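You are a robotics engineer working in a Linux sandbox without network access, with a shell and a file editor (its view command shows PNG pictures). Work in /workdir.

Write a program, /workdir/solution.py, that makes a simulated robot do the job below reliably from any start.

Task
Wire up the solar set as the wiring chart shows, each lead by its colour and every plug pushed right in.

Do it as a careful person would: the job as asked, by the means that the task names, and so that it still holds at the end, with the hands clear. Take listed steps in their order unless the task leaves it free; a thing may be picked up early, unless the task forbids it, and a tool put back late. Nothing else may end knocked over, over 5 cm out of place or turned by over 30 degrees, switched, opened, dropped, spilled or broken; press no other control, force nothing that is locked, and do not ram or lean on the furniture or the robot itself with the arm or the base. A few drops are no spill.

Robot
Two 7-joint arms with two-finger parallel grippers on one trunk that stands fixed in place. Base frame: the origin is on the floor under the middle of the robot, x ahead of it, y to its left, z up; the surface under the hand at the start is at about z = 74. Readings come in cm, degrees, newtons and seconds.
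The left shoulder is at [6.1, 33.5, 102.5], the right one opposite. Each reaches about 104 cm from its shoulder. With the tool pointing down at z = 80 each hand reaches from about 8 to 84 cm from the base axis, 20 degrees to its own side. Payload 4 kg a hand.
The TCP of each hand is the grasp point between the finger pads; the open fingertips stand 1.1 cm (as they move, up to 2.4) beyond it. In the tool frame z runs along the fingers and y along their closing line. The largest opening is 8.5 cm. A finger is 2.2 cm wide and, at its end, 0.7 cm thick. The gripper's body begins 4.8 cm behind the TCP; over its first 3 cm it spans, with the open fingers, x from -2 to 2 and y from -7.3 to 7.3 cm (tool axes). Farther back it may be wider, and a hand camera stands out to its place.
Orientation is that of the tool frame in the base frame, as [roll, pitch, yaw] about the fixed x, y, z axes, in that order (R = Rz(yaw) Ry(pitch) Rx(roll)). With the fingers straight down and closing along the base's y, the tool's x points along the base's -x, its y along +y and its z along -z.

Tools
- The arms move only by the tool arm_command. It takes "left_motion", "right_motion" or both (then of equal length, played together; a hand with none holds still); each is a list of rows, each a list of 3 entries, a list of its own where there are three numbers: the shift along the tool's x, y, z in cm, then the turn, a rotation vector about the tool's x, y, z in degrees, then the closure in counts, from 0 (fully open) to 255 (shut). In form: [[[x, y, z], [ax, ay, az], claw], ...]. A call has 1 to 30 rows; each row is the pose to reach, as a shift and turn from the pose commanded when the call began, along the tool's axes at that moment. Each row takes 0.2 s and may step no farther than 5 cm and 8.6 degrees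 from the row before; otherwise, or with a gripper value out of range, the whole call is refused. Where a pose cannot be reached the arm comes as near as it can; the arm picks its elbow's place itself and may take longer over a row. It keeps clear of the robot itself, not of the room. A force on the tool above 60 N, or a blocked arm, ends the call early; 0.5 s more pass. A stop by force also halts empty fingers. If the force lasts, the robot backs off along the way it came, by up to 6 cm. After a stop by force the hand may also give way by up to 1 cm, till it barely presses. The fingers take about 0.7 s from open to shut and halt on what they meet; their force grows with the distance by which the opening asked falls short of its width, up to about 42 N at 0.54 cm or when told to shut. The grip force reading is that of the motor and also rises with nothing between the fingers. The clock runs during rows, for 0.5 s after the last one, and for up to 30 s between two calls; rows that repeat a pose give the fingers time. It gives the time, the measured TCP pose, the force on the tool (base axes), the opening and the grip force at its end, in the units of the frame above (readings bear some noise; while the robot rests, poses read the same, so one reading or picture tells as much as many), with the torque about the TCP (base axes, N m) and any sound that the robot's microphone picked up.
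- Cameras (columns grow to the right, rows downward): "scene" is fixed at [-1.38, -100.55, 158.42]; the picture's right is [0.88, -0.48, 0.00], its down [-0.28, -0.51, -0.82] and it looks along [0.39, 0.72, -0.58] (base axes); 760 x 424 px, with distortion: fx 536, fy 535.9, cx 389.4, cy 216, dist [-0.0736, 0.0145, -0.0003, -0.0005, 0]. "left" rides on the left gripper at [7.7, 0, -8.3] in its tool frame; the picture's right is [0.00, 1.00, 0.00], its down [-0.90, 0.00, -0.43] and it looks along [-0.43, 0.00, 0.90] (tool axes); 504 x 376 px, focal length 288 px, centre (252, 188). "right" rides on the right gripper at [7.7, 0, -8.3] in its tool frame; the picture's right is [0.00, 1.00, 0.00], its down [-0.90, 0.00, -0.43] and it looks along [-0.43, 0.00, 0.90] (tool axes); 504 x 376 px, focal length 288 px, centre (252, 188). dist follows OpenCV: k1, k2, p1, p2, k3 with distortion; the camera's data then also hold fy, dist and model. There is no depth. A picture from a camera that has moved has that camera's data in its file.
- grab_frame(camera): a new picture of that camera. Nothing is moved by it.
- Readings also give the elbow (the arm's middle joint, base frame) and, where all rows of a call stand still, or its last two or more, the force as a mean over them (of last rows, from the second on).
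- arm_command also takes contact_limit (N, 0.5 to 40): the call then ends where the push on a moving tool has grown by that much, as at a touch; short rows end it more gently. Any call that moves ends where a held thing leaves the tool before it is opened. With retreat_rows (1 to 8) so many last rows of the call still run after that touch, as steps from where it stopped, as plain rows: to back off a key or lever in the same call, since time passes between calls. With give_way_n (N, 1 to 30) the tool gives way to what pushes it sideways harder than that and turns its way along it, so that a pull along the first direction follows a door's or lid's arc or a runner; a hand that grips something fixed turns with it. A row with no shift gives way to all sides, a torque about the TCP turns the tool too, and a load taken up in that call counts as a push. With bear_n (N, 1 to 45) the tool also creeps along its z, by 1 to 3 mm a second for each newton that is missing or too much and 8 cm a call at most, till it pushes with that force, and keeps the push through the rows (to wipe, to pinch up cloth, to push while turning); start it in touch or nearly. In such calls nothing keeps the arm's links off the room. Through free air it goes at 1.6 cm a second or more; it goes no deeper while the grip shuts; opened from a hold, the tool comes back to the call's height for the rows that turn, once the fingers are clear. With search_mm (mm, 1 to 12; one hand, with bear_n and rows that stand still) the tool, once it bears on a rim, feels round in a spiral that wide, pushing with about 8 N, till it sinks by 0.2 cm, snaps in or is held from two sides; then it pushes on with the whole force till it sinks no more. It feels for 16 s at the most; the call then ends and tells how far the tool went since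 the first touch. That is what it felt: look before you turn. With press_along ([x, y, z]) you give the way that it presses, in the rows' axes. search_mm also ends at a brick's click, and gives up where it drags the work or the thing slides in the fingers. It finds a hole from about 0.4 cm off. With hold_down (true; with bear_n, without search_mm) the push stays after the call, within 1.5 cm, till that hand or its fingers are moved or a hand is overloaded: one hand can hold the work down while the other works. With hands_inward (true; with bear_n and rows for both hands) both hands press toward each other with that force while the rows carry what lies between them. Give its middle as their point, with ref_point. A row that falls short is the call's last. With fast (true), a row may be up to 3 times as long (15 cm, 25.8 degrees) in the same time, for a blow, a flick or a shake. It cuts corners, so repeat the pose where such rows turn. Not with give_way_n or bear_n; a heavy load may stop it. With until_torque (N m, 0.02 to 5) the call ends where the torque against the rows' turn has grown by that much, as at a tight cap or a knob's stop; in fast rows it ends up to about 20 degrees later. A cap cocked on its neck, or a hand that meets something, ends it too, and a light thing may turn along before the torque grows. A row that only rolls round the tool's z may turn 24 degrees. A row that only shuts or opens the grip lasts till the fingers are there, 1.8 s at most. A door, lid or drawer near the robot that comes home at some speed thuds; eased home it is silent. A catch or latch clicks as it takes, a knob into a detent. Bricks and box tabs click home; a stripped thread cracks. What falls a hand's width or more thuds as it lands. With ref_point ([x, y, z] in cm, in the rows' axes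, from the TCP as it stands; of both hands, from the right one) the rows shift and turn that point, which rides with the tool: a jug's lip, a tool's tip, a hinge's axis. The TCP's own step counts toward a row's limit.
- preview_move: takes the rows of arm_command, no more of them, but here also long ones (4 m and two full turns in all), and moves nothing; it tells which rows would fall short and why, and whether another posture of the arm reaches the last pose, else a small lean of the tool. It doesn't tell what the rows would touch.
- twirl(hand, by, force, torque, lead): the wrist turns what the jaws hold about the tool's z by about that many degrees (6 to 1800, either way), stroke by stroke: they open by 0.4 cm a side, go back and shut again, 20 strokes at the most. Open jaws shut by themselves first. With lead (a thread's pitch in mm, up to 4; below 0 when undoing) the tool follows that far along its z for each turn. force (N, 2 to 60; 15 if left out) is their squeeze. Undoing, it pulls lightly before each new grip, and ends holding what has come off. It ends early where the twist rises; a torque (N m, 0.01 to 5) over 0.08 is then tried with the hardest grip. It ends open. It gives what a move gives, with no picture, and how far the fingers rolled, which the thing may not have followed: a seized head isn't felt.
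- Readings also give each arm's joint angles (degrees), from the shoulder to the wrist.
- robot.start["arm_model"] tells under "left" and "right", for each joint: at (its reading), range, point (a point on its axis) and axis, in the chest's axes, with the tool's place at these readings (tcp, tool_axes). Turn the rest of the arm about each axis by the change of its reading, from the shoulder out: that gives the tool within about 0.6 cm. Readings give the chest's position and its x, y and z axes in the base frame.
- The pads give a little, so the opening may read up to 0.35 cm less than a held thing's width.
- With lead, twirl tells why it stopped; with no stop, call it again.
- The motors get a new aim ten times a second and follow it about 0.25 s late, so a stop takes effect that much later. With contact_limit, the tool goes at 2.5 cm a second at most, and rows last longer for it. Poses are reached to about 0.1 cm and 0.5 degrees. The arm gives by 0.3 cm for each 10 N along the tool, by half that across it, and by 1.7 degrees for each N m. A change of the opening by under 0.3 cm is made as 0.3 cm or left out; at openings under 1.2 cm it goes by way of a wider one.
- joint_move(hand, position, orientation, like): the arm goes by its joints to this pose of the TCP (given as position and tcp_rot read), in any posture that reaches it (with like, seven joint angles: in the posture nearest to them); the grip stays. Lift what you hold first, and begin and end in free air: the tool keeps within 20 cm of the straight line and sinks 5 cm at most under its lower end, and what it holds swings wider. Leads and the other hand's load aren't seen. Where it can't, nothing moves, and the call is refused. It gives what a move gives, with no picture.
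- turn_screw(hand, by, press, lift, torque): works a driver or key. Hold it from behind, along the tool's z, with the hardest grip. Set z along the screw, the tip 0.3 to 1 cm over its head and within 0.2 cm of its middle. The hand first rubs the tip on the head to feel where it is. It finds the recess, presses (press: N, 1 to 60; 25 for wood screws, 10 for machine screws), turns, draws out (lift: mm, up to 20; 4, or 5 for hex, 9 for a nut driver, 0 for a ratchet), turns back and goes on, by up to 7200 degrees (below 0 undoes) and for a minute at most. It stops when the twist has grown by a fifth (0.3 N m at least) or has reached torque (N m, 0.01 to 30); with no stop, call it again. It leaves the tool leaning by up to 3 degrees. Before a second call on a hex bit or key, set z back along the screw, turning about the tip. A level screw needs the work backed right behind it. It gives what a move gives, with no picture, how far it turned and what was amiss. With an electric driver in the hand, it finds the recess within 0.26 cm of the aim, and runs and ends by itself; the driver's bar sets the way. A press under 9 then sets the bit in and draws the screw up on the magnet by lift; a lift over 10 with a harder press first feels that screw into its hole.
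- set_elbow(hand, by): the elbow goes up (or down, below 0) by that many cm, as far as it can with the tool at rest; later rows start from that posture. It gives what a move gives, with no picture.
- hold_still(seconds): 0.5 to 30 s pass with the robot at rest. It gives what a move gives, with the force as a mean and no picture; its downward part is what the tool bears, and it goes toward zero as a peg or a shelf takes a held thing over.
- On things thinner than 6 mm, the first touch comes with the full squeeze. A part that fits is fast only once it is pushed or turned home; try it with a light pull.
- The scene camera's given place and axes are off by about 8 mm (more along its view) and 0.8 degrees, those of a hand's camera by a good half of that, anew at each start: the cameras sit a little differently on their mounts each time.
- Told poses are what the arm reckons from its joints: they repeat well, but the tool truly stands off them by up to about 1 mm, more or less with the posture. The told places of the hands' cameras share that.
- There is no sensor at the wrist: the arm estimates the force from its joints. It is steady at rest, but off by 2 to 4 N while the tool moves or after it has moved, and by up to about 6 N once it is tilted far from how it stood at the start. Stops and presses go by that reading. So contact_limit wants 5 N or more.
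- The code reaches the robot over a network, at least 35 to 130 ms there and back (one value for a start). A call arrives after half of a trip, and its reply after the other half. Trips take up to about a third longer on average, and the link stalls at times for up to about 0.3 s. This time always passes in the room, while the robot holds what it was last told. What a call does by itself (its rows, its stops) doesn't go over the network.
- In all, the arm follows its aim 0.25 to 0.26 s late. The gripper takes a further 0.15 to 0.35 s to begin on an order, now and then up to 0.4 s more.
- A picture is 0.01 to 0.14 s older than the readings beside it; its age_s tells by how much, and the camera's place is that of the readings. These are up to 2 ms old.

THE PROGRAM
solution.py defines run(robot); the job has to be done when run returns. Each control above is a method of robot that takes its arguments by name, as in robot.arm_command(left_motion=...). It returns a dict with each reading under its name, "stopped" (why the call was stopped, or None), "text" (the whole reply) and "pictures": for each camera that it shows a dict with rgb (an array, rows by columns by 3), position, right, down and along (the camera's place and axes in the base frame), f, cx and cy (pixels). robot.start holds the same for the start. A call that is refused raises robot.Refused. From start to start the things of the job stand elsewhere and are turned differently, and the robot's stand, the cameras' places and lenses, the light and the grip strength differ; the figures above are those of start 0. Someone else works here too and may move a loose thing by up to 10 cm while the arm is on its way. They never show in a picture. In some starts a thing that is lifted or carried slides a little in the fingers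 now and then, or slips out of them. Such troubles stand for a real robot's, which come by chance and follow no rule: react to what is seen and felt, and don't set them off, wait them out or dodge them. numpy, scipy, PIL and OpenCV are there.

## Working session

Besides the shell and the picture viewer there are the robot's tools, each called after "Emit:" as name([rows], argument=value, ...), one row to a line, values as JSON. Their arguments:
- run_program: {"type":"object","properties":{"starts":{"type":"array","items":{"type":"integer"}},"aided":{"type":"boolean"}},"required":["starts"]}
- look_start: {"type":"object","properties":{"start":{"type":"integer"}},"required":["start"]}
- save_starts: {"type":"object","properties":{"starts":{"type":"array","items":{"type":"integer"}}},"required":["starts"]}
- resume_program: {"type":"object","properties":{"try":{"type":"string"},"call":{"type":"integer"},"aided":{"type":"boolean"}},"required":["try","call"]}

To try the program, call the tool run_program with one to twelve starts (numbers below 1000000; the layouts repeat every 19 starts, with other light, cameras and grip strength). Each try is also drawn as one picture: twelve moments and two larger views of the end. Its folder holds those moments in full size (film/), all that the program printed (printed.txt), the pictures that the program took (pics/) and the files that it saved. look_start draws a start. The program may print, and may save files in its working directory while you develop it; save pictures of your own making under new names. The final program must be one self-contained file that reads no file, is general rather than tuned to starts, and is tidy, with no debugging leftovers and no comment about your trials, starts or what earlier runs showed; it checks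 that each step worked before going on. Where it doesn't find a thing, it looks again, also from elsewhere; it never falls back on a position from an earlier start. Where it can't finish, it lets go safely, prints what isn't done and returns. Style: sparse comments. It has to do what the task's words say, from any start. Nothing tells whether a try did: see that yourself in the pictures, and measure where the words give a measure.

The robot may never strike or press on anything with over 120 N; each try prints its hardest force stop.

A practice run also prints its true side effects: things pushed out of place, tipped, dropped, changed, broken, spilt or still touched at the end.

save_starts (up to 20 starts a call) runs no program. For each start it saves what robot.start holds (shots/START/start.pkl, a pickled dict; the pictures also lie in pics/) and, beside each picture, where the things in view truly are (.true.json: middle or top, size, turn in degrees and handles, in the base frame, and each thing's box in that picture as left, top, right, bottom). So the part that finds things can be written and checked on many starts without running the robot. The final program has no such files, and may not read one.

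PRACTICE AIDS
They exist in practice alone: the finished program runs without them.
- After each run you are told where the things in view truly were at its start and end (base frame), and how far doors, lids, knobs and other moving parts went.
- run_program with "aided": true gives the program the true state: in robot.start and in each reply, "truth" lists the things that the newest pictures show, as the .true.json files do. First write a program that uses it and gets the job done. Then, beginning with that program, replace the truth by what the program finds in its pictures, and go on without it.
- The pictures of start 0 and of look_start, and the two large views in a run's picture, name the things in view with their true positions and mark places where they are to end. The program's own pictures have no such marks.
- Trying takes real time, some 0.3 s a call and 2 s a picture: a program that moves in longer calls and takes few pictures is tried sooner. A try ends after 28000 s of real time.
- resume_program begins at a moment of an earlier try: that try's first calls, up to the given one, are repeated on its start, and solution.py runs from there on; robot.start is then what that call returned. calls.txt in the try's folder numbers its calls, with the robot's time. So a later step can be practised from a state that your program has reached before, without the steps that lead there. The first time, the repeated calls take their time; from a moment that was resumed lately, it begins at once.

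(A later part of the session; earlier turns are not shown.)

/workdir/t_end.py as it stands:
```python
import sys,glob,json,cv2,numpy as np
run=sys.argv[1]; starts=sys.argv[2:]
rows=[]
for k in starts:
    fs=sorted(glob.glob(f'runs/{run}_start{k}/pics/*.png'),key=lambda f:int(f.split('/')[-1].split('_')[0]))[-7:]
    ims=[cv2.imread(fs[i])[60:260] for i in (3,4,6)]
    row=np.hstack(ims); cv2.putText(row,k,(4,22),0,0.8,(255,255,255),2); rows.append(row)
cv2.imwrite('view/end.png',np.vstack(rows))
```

Emit:
run_program(starts=[354,355,356,357,358,359,360,361,362,363,364,365])

```text
start 354: the program ran to its end; ended at 1094 s after 605 calls; force stops 0; side effects: none; picture: runs/040_start354/film.png
truly, at the start (base frame, cm): yellow lead middle [60.0, 20.7, 74.2]; yellow plug middle [58.8, 32.6, 74.6], turned 16.0 degrees; yellow plug middle [62.9, 33.4, 74.6], turned -174.0 degrees; red lead middle [51.9, -0.8, 74.3]; red plug middle [49.9, 11.9, 74.6], turned 172.0 degrees; red plug middle [54.1, 11.9, 74.6], turned 168.0 degrees; black lead middle [62.6, -28.0, 74.3]; black plug middle [58.7, -15.6, 74.6], turned 165.0 degrees; black plug middle [62.9, -15.0, 74.6], turned 33.0 degrees; white lead middle [41.8, -3.3, 74.3]; white plug middle [42.2, 9.7, 74.6], turned 156.0 degrees; white plug middle [46.3, 8.9, 74.6], turned 2.0 degrees; blue lead middle [47.4, 28.9, 74.3]; blue plug middle [44.7, 41.6, 74.6], turned 178.0 degrees; blue plug middle [48.9, 41.8, 74.6], turned 96.0 degrees; orange lead middle [60.7, -2.0, 74.2]
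truly, at the end (base frame, cm): yellow lead middle [56.9, 36.7, 76.9]; yellow plug middle [65.6, 46.0, 79.0], turned 75.0 degrees; yellow plug middle [65.6, 25.8, 79.0], turned 92.0 degrees; red lead middle [55.1, 27.6, 76.5]; red plug middle [65.6, 34.5, 79.0], turned -142.0 degrees; red plug middle [65.6, 22.0, 79.0], turned 89.0 degrees; black lead middle [53.7, 13.2, 77.1]; black plug middle [65.6, 18.2, 79.0], turned 90.0 degrees; black plug middle [65.6, 4.2, 79.0], turned 90.0 degrees; white lead middle [54.0, 4.4, 77.3]; white plug middle [65.6, -2.8, 79.0], turned 87.0 degrees; white plug middle [65.6, 11.0, 79.0], turned 90.0 degrees; blue lead middle [53.3, -13.6, 77.5]; blue plug middle [65.6, -16.5, 79.0], turned -90.0 degrees; blue plug middle [65.6, -9.8, 79.0], turned 90.0 degrees; orange lead middle [57.1, -11.7, 76.1]
All leads are wired.

start 355: the program ran to its end; ended at 1307 s after 688 calls; force stops 0; side effects: none; picture: runs/040_start355/film.png
truly, at the start (base frame, cm): yellow lead middle [68.1, 24.6, 74.2]; yellow plug middle [63.2, 36.2, 74.6], turned 24.0 degrees; yellow plug middle [67.2, 37.7, 74.6], turned -164.0 degrees; red lead middle [60.2, -12.7, 74.3]; red plug middle [54.0, -1.3, 74.6], turned -167.0 degrees; red plug middle [57.9, 0.1, 74.6], turned 177.0 degrees; black lead middle [62.7, -32.3, 74.3]; black plug middle [62.1, -19.3, 74.6], turned -68.0 degrees; black plug middle [66.3, -19.8, 74.6], turned -2.0 degrees; white lead middle [53.4, -0.8, 74.3]; white plug middle [47.5, 10.8, 74.6], turned 19.0 degrees; white plug middle [51.5, 11.9, 74.6], turned 19.0 degrees; blue lead middle [56.2, 12.6, 74.3]; blue plug middle [47.8, 22.5, 74.6], turned -156.0 degrees; blue plug middle [51.4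, 24.6, 74.6], turned 125.0 degrees; orange lead middle [68.2, -10.1, 74.7]
truly, at the end (base frame, cm): yellow lead middle [59.5, 26.2, 77.0]; yellow plug middle [70.6, 15.8, 79.0], turned -89.0 degrees; yellow plug middle [70.6, 36.0, 79.0], turned 90.0 degrees; red lead middle [58.5, 17.1, 76.7]; red plug middle [70.6, 24.5, 79.0], turned -86.0 degrees; red plug middle [70.6, 12.0, 79.0], turned 92.0 degrees; black lead middle [58.6, 1.8, 76.8]; black plug middle [70.6, -5.8, 79.0], turned -92.0 degrees; black plug middle [70.6, 8.2, 79.0], turned -90.0 degrees; white lead middle [59.1, -5.4, 77.2]; white plug middle [70.6, -12.8, 79.0], turned -89.0 degrees; white plug middle [70.6, 1.0, 79.0], turned 90.0 degrees; blue lead middle [58.2, -21.9, 77.7]; blue plug middle [70.6, -19.8, 79.0], turned 90.0 degrees; blue plug middle [70.6, -26.5, 79.0], turned 90.0 degrees; orange lead middle [59.8, -21.1, 76.5]
Setback with the black lead: the plug is not where it was.
Setback with the black lead: the plug does not lie as it seemed.
Setback with the blue lead: the plug did not go home.
All leads are wired.

start 356: the program ran to its end; ended at 1392 s after 767 calls; force stops 0; side effects: none; picture: runs/040_start356/film.png
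truly, at the start (base frame, cm): yellow lead middle [63.5, 8.7, 74.2]; yellow plug middle [58.5, 19.7, 74.6], turned 35.0 degrees; yellow plug middle [62.2, 21.9, 74.6], turned -155.0 degrees; red lead middle [47.0, -18.2, 74.3]; red plug middle [51.0, -5.7, 74.6], turned -102.0 degrees; red plug middle [54.5, -7.8, 74.6], turned 126.0 degrees; black lead middle [58.3, -42.5, 74.3]; black plug middle [57.8, -29.5, 74.6], turned 155.0 degrees; black plug middle [61.9, -30.0, 74.6], turned 11.0 degrees; white lead middle [46.4, -5.4, 74.3]; white plug middle [42.4, 6.7, 74.6], turned -165.0 degrees; white plug middle [45.9, 7.6, 74.6], turned -171.0 degrees; blue lead middle [54.9, 21.4, 74.3]; blue plug middle [55.5, 34.3, 74.6], turned 162.0 degrees; blue plug middle [59.6, 33.5, 74.6], turned 80.0 degrees; orange lead middle [62.4, -18.1, 74.3]
truly, at the end (base frame, cm): yellow lead middle [54.1, 22.0, 76.5]; yellow plug middle [65.6, 31.0, 79.0], turned -89.0 degrees; yellow plug middle [65.6, 10.8, 79.0], turned -85.0 degrees; red lead middle [55.0, 12.3, 76.6]; red plug middle [65.6, 7.0, 79.0], turned -89.0 degrees; red plug middle [65.6, 19.5, 79.0], turned 81.0 degrees; black lead middle [53.4, -3.1, 76.4]; black plug middle [65.6, 3.2, 78.9], turned 84.0 degrees; black plug middle [65.6, -10.8, 79.0], turned -86.0 degrees; white lead middle [53.5, -10.3, 76.6]; white plug middle [65.6, -17.8, 79.0], turned 23.0 degrees; white plug middle [65.6, -4.0, 79.0], turned -116.0 degrees; blue lead middle [53.1, -27.5, 76.7]; blue plug middle [65.6, -24.8, 79.0], turned -106.0 degrees; blue plug middle [65.6, -31.5, 79.0], turned 91.0 degrees; orange lead middle [59.0, -24.5, 76.2]
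Setback with the yellow lead: the plug does not lie free.
Setback with the green lead: the plug does not lie free.
Setback with the blue lead: the plug does not lie free.
All leads are wired.

start 357: the program ran to its end; ended at 1452 s after 769 calls; force stops 0; side effects: none; picture: runs/040_start357/film.png
truly, at the start (base frame, cm): yellow lead middle [65.3, 22.4, 74.3]; yellow plug middle [62.2, 35.0, 74.6], turned 10.0 degrees; yellow plug middle [66.4, 35.3, 74.6], turned 178.0 degrees; red lead middle [54.8, -7.0, 74.3]; red plug middle [54.7, 5.9, 74.6], turned 171.0 degrees; red plug middle [58.8, 5.3, 74.6], turned 171.0 degrees; black lead middle [66.6, -32.9, 74.3]; black plug middle [64.1, -20.2, 74.6], turned 162.0 degrees; black plug middle [68.3, -20.0, 74.6], turned 22.0 degrees; white lead middle [55.0, -17.2, 74.6]; white plug middle [47.2, -6.2, 74.6], turned -148.0 degrees; white plug middle [51.4, -5.4, 74.7], turned -136.0 degrees; blue lead middle [54.0, 20.7, 74.3]; blue plug middle [51.9, 33.5, 74.6], turned 175.0 degrees; blue plug middle [56.0, 33.5, 74.6], turned 94.0 degrees; orange lead middle [68.5, -6.6, 74.2]
truly, at the end (base frame, cm): yellow lead middle [59.5, 26.4, 76.6]; yellow plug middle [70.6, 15.8, 79.0], turned -122.0 degrees; yellow plug middle [70.6, 36.0, 79.0], turned 90.0 degrees; red lead middle [59.8, 16.8, 76.8]; red plug middle [70.6, 24.5, 79.0], turned 90.0 degrees; red plug middle [70.6, 12.0, 79.0], turned 91.0 degrees; black lead middle [59.0, 3.9, 77.5]; black plug middle [70.6, 8.2, 79.0], turned 90.0 degrees; black plug middle [70.6, -5.8, 79.0], turned 90.0 degrees; white lead middle [59.9, -4.9, 76.9]; white plug middle [70.6, 1.0, 79.0], turned 84.0 degrees; white plug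 middle [70.6, -12.8, 79.0], turned 90.0 degrees; blue lead middle [58.4, -21.3, 76.8]; blue plug middle [70.6, -19.8, 79.0], turned 91.0 degrees; blue plug middle [70.6, -26.5, 79.0], turned 91.0 degrees; orange lead middle [60.0, -20.4, 76.8]
All leads are wired.

start 358: the program ran to its end; ended at 2116 s after 1204 calls; force stops 0; side effects: none; picture: runs/040_start358/film.png
truly, at the start (base frame, cm): yellow lead middle [44.6, 13.7, 74.4]; yellow plug middle [41.4, 26.3, 74.6], turned -179.0 degrees; yellow plug middle [46.5, 26.5, 74.6], turned -179.0 degrees; red lead middle [45.5, -13.9, 74.4]; red plug middle [44.7, -0.9, 74.6], turned -9.0 degrees; red plug middle [48.8, -1.8, 74.6], turned -7.0 degrees; black lead middle [50.6, -37.9, 74.4]; black plug middle [52.7, -25.5, 74.6], turned -35.0 degrees; black plug middle [57.5, -26.4, 74.6], turned -56.0 degrees; white lead middle [37.2, -10.5, 74.3]; white plug middle [36.4, 2.4, 74.6], turned 161.0 degrees; white plug middle [40.6, 2.0, 74.6], turned 7.0 degrees; blue lead middle [41.6, 22.3, 74.2]; blue plug middle [42.0, 36.0, 74.6], turned 158.0 degrees; blue plug middle [45.9, 33.7, 74.6], turned 173.0 degrees; orange lead middle [52.9, -4.7, 74.3]
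truly, at the end (base frame, cm): yellow lead middle [54.0, 22.6, 76.8]; yellow plug middle [60.6, 36.0, 79.0], turned 90.0 degrees; yellow plug middle [60.6, 15.8, 79.0], turned 90.0 degrees; red lead middle [51.8, 14.1, 76.8]; red plug middle [60.6, 12.0, 79.0], turned -90.0 degrees; red plug middle [60.6, 24.5, 79.0], turned -86.0 degrees; black lead middle [48.7, 2.2, 76.4]; black plug middle [60.6, 8.2, 79.0], turned 82.0 degrees; black plug middle [60.6, -5.8, 79.0], turned -91.0 degrees; white lead middle [48.5, -5.4, 77.2]; white plug middle [60.6, -12.8, 79.0], turned -90.0 degrees; white plug middle [60.6, 1.0, 79.0], turned 91.0 degrees; blue lead middle [53.9, -25.6, 76.6]; blue plug middle [60.6, -26.5, 79.0], turned 90.0 degrees; blue plug middle [60.6, -19.8, 79.0], turned 90.0 degrees; orange lead middle [49.9, -20.8, 77.2]
Setback with the white lead: the plug did not go home.
Setback with the blue lead: the plug does not lie free.
Setback with the blue lead: the plug does not lie free.
Setback with the blue lead: the plug did not go home.
Setback with the blue lead: the plug does not lie as it seemed.
Setback with the blue lead: the plug does not lie as it seemed.
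Setback with the blue lead: the plug did not come out.
Setback with the blue lead: stopped in row 5 (right hand): the force on the tool changed by as much as was asked; the commanded pose now lies on the row's line, as far along as the tool got.
Setback with the blue lead: stopped in row 5 (right hand): the force on the tool changed by as much as was asked; the commanded pose now lies on the row's line, as far along as the tool got.
All leads are wired.

start 359: the program ran to its end; ended at 1351 s after 738 calls; force stops 0; side effects: none; picture: runs/040_start359/film.png
truly, at the start (base frame, cm): yellow lead middle [63.4, 15.6, 74.2]; yellow plug middle [58.8, 27.2, 74.6], turned 25.0 degrees; yellow plug middle [62.8, 28.8, 74.6], turned -163.0 degrees; red lead middle [53.9, -14.8, 74.3]; red plug middle [50.3, -2.3, 74.6], turned 171.0 degrees; red plug middle [54.5, -1.8, 74.6], turned 168.0 degrees; black lead middle [59.0, -38.4, 74.3]; black plug middle [57.7, -25.4, 74.6], turned 169.0 degrees; black plug middle [62.5, -25.9, 74.6], turned 4.0 degrees; white lead middle [45.1, -8.5, 74.3]; white plug middle [42.9, 4.4, 74.7], turned -143.0 degrees; white plug middle [48.3, 4.3, 74.6], turned 2.0 degrees; blue lead middle [46.1, 11.7, 74.3]; blue plug middle [47.6, 24.5, 74.6], turned 157.0 degrees; blue plug middle [51.7, 23.4, 74.6], turned 37.0 degrees; orange lead middle [61.0, -15.3, 74.3]
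truly, at the end (base frame, cm): yellow lead middle [54.5, 21.3, 76.9]; yellow plug middle [65.6, 10.8, 79.0], turned 83.0 degrees; yellow plug middle [65.6, 31.0, 79.0], turned 91.0 degrees; red lead middle [53.3, 12.6, 76.7]; red plug middle [65.6, 19.5, 79.0], turned -89.0 degrees; red plug middle [65.6, 7.0, 79.0], turned 95.0 degrees; black lead middle [53.4, -3.8, 76.9]; black plug middle [65.6, 3.2, 79.0], turned 91.0 degrees; black plug middle [65.6, -10.9, 79.0], turned -86.0 degrees; white lead middle [54.0, -10.6, 77.1]; white plug middle [65.6, -17.8, 79.0], turned -90.0 degrees; white plug middle [65.6, -4.0, 79.0], turned -94.0 degrees; blue lead middle [53.8, -29.4, 78.0]; blue plug middle [65.6, -24.8, 79.0], turned -89.0 degrees; blue plug middle [65.6, -31.5, 79.0], turned 90.0 degrees; orange lead middle [55.0, -25.6, 76.9]
Setback with the green lead: the cord is not where it was.
Setback with the blue lead: the plug does not lie free.
Setback with the blue lead: the plug does not lie free.
All leads are wired.

start 360: the program ran to its end; ended at 1842 s after 1052 calls; force stops 0; side effects: none; picture: runs/040_start360/film.png
truly, at the start (base frame, cm): yellow lead middle [59.3, 11.9, 74.2]; yellow plug middle [58.1, 22.3, 74.6], turned 142.0 degrees; yellow plug middle [61.9, 24.1, 74.6], turned -160.0 degrees; red lead middle [52.8, -17.9, 74.3]; red plug middle [50.8, -5.1, 74.6], turned 172.0 degrees; red plug middle [55.0, -5.1, 74.6], turned 167.0 degrees; black lead middle [58.3, -41.4, 74.3]; black plug middle [58.5, -28.4, 74.6], turned 156.0 degrees; black plug middle [62.6, -29.1, 74.6], turned 3.0 degrees; white lead middle [40.5, -12.3, 74.2]; white plug middle [43.2, 0.4, 74.6], turned -20.0 degrees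; white plug middle [47.1, -1.1, 74.6], turned -20.0 degrees; blue lead middle [54.7, 20.7, 74.3]; blue plug middle [58.1, 31.9, 74.6], turned 172.0 degrees; blue plug middle [62.3, 31.5, 74.6], turned 9.0 degrees; orange lead middle [63.1, -10.5, 74.2]
truly, at the end (base frame, cm): yellow lead middle [56.3, 20.1, 77.8]; yellow plug middle [65.6, 10.8, 79.0], turned -96.0 degrees; yellow plug middle [65.6, 31.0, 79.0], turned 89.0 degrees; red lead middle [53.7, 12.5, 77.3]; red plug middle [65.6, 7.0, 79.0], turned -90.0 degrees; red plug middle [65.6, 19.5, 79.0], turned -86.0 degrees; black lead middle [55.2, -5.6, 78.0]; black plug middle [65.6, -10.8, 79.0], turned -90.0 degrees; black plug middle [65.6, 3.2, 79.0], turned -90.0 degrees; white lead middle [54.2, -9.4, 77.2]; white plug middle [65.6, -17.8, 79.0], turned 92.0 degrees; white plug middle [65.6, -4.0, 79.0], turned 90.0 degrees; blue lead middle [54.9, -23.2, 76.5]; blue plug middle [65.6, -24.8, 79.0], turned 90.0 degrees; blue plug middle [65.6, -31.5, 79.0], turned 96.0 degrees; orange lead middle [59.1, -27.0, 76.2]
Setback with the black lead: the cord is not where it was.
Setback with the black lead: the plug did not go home.
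Setback with the black lead: the fingers did not get round the plug.
Setback with the black lead: the fingers did not get round the plug.
Setback with the black lead: the fingers did not get round the plug.
Setback with the black lead: the plug is not where it was.
All leads are wired.

start 361: the program ran to its end; ended at 1959 s after 1000 calls; force stops 0; side effects: none; picture: runs/040_start361/film.png
truly, at the start (base frame, cm): yellow lead middle [55.1, 7.5, 74.3]; yellow plug middle [53.9, 17.8, 74.6], turned 19.0 degrees; yellow plug middle [58.0, 18.8, 74.6], turned -170.0 degrees; red lead middle [53.1, -15.4, 74.5]; red plug middle [45.4, -4.7, 74.6], turned 27.0 degrees; red plug middle [49.4, -3.3, 74.6], turned 14.0 degrees; black lead middle [57.6, -46.8, 74.5]; black plug middle [54.7, -33.7, 74.6], turned -170.0 degrees; black plug middle [59.2, -34.6, 74.6], turned -172.0 degrees; white lead middle [43.1, -8.6, 74.2]; white plug middle [36.7, 2.4, 74.6], turned -164.0 degrees; white plug middle [40.5, 4.2, 74.6], turned 35.0 degrees; blue lead middle [47.0, 14.5, 74.3]; blue plug middle [46.0, 27.5, 74.6], turned 168.0 degrees; blue plug middle [50.1, 27.1, 74.6], turned 98.0 degrees; orange lead middle [54.3, -13.3, 74.3]
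truly, at the end (base frame, cm): yellow lead middle [51.7, 22.8, 77.2]; yellow plug middle [60.6, 31.0, 79.0], turned 89.0 degrees; red lead middle [58.4, 9.6, 79.6]; red plug middle [60.6, 7.0, 79.0], turned -90.0 degrees; black lead middle [48.4, -3.5, 77.4]; black plug middle [60.6, 3.2, 79.0], turned 88.0 degrees; black plug middle [60.6, -10.8, 79.0], turned 90.0 degrees; white lead middle [48.5, -9.8, 76.7]; white plug middle [60.6, -4.0, 79.0], turned -74.0 degrees; white plug middle [60.6, -17.8, 79.0], turned 90.0 degrees; blue lead middle [48.2, -28.2, 76.3]; blue plug middle [60.6, -24.8, 79.0], turned -81.0 degrees; blue plug middle [60.6, -31.5, 79.0], turned 90.0 degrees; orange lead middle [51.4, -27.1, 77.3]; orange plug middle [60.6, -39.5, 79.0], turned -91.0 degrees; orange plug middle [60.6, -14.3, 79.0], turned -90.0 degrees
Setback with the orange lead: the hand was held back.
Setback with the black lead: the black lead cannot be taken.
Setback with the black lead: the plug did not go home.
Setback with the blue lead: the plug does not lie free.
Setback with the blue lead: stopped in row 10 (right hand): the force on the tool changed by as much as was asked; the commanded pose now lies on the row's line, as far along as the tool got.
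Setback with the blue lead: the plug does not lie free.
All leads are wired.

start 362: the program ran to its end; ended at 1364 s after 747 calls; force stops 0; side effects: none; picture: runs/040_start362/film.png
truly, at the start (base frame, cm): yellow lead middle [63.8, 17.5, 74.3]; yellow plug middle [62.4, 30.4, 74.6], turned 3.0 degrees; yellow plug middle [66.6, 30.1, 74.6], turned 167.0 degrees; red lead middle [57.1, -10.7, 74.2]; red plug middle [54.8, 2.0, 74.6], turned 93.0 degrees; red plug middle [59.0, 2.1, 74.6], turned 76.0 degrees; black lead middle [64.6, -38.4, 74.3]; black plug middle [62.5, -25.9, 74.6], turned -58.0 degrees; black plug middle [67.1, -25.3, 74.6], turned 11.0 degrees; white lead middle [50.4, -10.6, 74.3]; white plug middle [47.4, 2.1, 74.6], turned 160.0 degrees; white plug middle [51.6, 2.4, 74.6], turned 30.0 degrees; blue lead middle [53.5, 9.8, 74.3]; blue plug middle [49.6, 20.1, 74.6], turned 151.0 degrees; blue plug middle [53.4, 18.4, 74.6], turned -2.0 degrees; orange lead middle [63.1, -23.8, 74.3]
truly, at the end (base frame, cm): yellow lead middle [59.7, 21.5, 76.9]; yellow plug middle [70.6, 10.8, 79.0], turned -87.0 degrees; yellow plug middle [70.6, 31.0, 79.0], turned 90.0 degrees; red lead middle [58.5, 13.6, 77.6]; red plug middle [70.6, 7.0, 79.0], turned 95.0 degrees; red plug middle [70.6, 19.5, 79.0], turned 90.0 degrees; black lead middle [58.5, -4.4, 77.2]; black plug middle [70.6, -10.8, 79.0], turned -90.0 degrees; black plug middle [70.6, 3.2, 79.0], turned -94.0 degrees; white lead middle [58.7, -9.7, 76.2]; white plug middle [70.6, -4.0, 79.0], turned -115.0 degrees; white plug middle [70.6, -17.8, 79.0], turned 90.0 degrees; blue lead middle [60.1, -32.0, 77.0]; blue plug middle [70.6, -24.8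, 79.0], turned 79.0 degrees; blue plug middle [70.6, -31.5, 79.0], turned -90.0 degrees; orange lead middle [61.4, -26.0, 76.9]
Setback with the orange lead: the fingers did not get round the plug.
Setback with the black lead: the plug does not lie free.
Setback with the green lead: the plug does not lie as it seemed.
Setback with the green lead: the plug does not lie as it seemed.
Setback with the blue lead: the plug does not lie free.
Setback with the blue lead: the plug does not lie free.
All leads are wired.

start 363: the program ran to its end; ended at 1639 s after 821 calls; force stops 0; side effects: none; picture: runs/040_start363/film.png
truly, at the start (base frame, cm): yellow lead middle [58.0, 1.3, 74.3]; yellow plug middle [56.5, 14.1, 74.6], turned 5.0 degrees; yellow plug middle [60.7, 13.9, 74.6], turned 167.0 degrees; red lead middle [51.4, -24.6, 74.5]; red plug middle [49.6, -12.4, 74.6], turned 173.0 degrees; red plug middle [53.8, -12.4, 74.6], turned 172.0 degrees; black lead middle [62.3, -49.6, 74.3]; black plug middle [58.6, -37.2, 74.6], turned 159.0 degrees; black plug middle [62.7, -36.6, 74.6], turned 37.0 degrees; white lead middle [40.1, -11.2, 74.3]; white plug middle [41.3, 1.6, 74.6], turned -12.0 degrees; white plug middle [44.5, 0.8, 74.6], turned -25.0 degrees; blue lead middle [46.6, 8.4, 74.3]; blue plug middle [48.0, 21.3, 74.6], turned 158.0 degrees; blue plug middle [52.0, 20.2, 74.6], turned 7.0 degrees; orange lead middle [55.0, -13.7, 74.3]
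truly, at the end (base frame, cm): yellow lead middle [54.5, 16.0, 76.7]; yellow plug middle [65.6, 5.8, 79.0], turned 78.0 degrees; yellow plug middle [65.6, 26.0, 79.0], turned 90.0 degrees; red lead middle [53.7, 7.6, 76.7]; red plug middle [65.6, 14.5, 79.0], turned 90.0 degrees; red plug middle [65.6, 2.0, 79.0], turned 89.0 degrees; black lead middle [53.8, -9.6, 77.9]; black plug middle [65.6, -1.8, 79.0], turned 90.0 degrees; black plug middle [65.6, -15.8, 79.0], turned 90.0 degrees; white lead middle [53.7, -14.5, 77.8]; white plug middle [65.6, -9.0, 79.0], turned -90.0 degrees; white plug middle [65.6, -22.8, 79.0], turned 93.0 degrees; blue lead middle [56.2, -30.1, 78.1]; blue plug middle [65.6, -29.8, 79.0], turned -101.0 degrees; blue plug middle [65.6, -36.5, 79.0], turned -90.0 degrees; orange lead middle [54.8, -32.2, 76.8]
Setback with the blue lead: the plug does not lie free.
Setback with the blue lead: the plug does not lie free.
All leads are wired.

start 364: the program ran to its end; ended at 1434 s after 730 calls; force stops 0; side effects: none; picture: runs/040_start364/film.png
truly, at the start (base frame, cm): yellow lead middle [70.8, -26.9, 74.3]; yellow plug middle [80.1, -18.0, 74.6], turned -51.0 degrees; yellow plug middle [82.5, -21.5, 74.6], turned 117.0 degrees; red lead middle [44.7, -46.6, 74.7]; red plug middle [49.3, -35.5, 74.6], turned -28.0 degrees; red plug middle [52.9, -37.7, 74.6], turned 147.0 degrees; black lead middle [33.2, -68.9, 74.3]; black plug middle [40.6, -58.3, 74.6], turned 113.0 degrees; black plug middle [43.6, -61.2, 74.6], turned -20.0 degrees; white lead middle [49.1, -36.3, 74.3]; white plug middle [50.9, -23.4, 74.6], turned 130.0 degrees; white plug middle [54.9, -24.6, 74.6], turned 0.0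 degrees; blue lead middle [59.6, -26.3, 74.2]; blue plug middle [66.0, -14.8, 74.6], turned 130.0 degrees; blue plug middle [68.9, -17.9, 74.6], turned -12.0 degrees; orange lead middle [48.6, -50.5, 74.2]
truly, at the end (base frame, cm): yellow lead middle [71.2, -19.4, 76.7]; yellow plug middle [86.0, -20.9, 79.0], turned 46.0 degrees; yellow plug middle [71.7, -35.2, 79.0], turned 45.0 degrees; red lead middle [64.7, -25.8, 76.8]; red plug middle [77.8, -29.0, 79.0], turned -136.0 degrees; red plug middle [69.0, -37.9, 79.0], turned 45.0 degrees; black lead middle [56.4, -35.7, 78.1]; black plug middle [66.3, -40.6, 79.0], turned 56.0 degrees; black plug middle [56.4, -50.5, 79.0], turned 46.0 degrees; white lead middle [48.0, -41.9, 77.1]; white plug middle [61.2, -45.6, 79.0], turned 48.0 degrees; white plug middle [51.5, -55.4, 79.0], turned 45.0 degrees; blue lead middle [36.1, -54.1, 76.5]; blue plug middle [46.5, -60.4, 79.0], turned -137.0 degrees; blue plug middle [41.8, -65.1, 79.0], turned -135.0 degrees; orange lead middle [37.7, -54.9, 76.0]
Setback with the black lead: the plug did not go home.
Setback with the blue lead: the hand was held back.
All leads are wired.

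start 365: the program ran to its end; ended at 1180 s after 655 calls; force stops 0; side effects: none; picture: runs/040_start365/film.png
truly, at the start (base frame, cm): yellow lead middle [62.8, 19.2, 74.3]; yellow plug middle [62.3, 32.1, 74.6], turned -2.0 degrees; yellow plug middle [66.5, 31.6, 74.6], turned 166.0 degrees; red lead middle [63.8, -18.7, 74.3]; red plug middle [56.3, -8.1, 74.6], turned -168.0 degrees; red plug middle [60.1, -6.3, 74.6], turned -168.0 degrees; black lead middle [67.0, -37.8, 74.3]; black plug middle [63.9, -26.0, 74.6], turned -169.0 degrees; black plug middle [67.8, -24.5, 74.6], turned -34.0 degrees; white lead middle [47.7, -7.7, 74.3]; white plug middle [48.2, 5.3, 74.6], turned 160.0 degrees; white plug middle [52.3, 4.4, 74.6], turned 10.0 degrees; blue lead middle [50.2, 15.9, 74.2]; blue plug middle [50.7, 28.6, 74.6], turned 166.0 degrees; blue plug middle [54.7, 27.7, 74.6], turned 5.0 degrees; orange lead middle [68.4, -11.2, 74.7]
truly, at the end (base frame, cm): yellow lead middle [59.3, 21.3, 76.8]; yellow plug middle [70.6, 10.8, 79.0], turned 97.0 degrees; yellow plug middle [70.6, 31.0, 79.0], turned 90.0 degrees; red lead middle [59.0, 13.0, 76.8]; red plug middle [70.6, 7.0, 79.0], turned -90.0 degrees; red plug middle [70.6, 19.5, 79.0], turned 91.0 degrees; black lead middle [58.9, -3.4, 76.7]; black plug middle [70.6, -10.8, 79.0], turned 50.0 degrees; black plug middle [70.6, 3.2, 79.0], turned -90.0 degrees; white lead middle [63.7, -10.0, 76.9]; white plug middle [70.6, -17.8, 79.0], turned 92.0 degrees; white plug middle [70.6, -4.0, 79.0], turned 90.0 degrees; blue lead middle [58.5, -26.7, 76.5]; blue plug middle [70.6, -24.8, 79.0], turned 96.0 degrees; blue plug middle [70.6, -31.5, 79.0], turned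 93.0 degrees; orange lead middle [60.0, -25.4, 76.9]
All leads are wired.
```

```bash
cd /workdir && python3 t_end.py 040 354 355 356 357 358 359 && cp view/end.png view/end_a.png && python3 t_end.py 040 360 361 362 363 364 365 && cp view/end.png view/end_b.png; ls runs/040_start361/pics | sort -n | tail -30
```

```text
818_right.json
818_right.png
830_right.json
830_right.png
834_right.json
834_right.png
837_right.json
837_right.png
840_right.json
840_right.png
868_right.json
868_right.png
873_right.json
873_right.png
876_right.json
876_right.png
1043_right.json
1043_right.png
1046_right.json
1046_right.png
1049_right.json
1049_right.png
1052_right.json
1052_right.png
1055_right.json
1055_right.png
1058_right.json
1058_right.png
1061_right.json
1061_right.png
```

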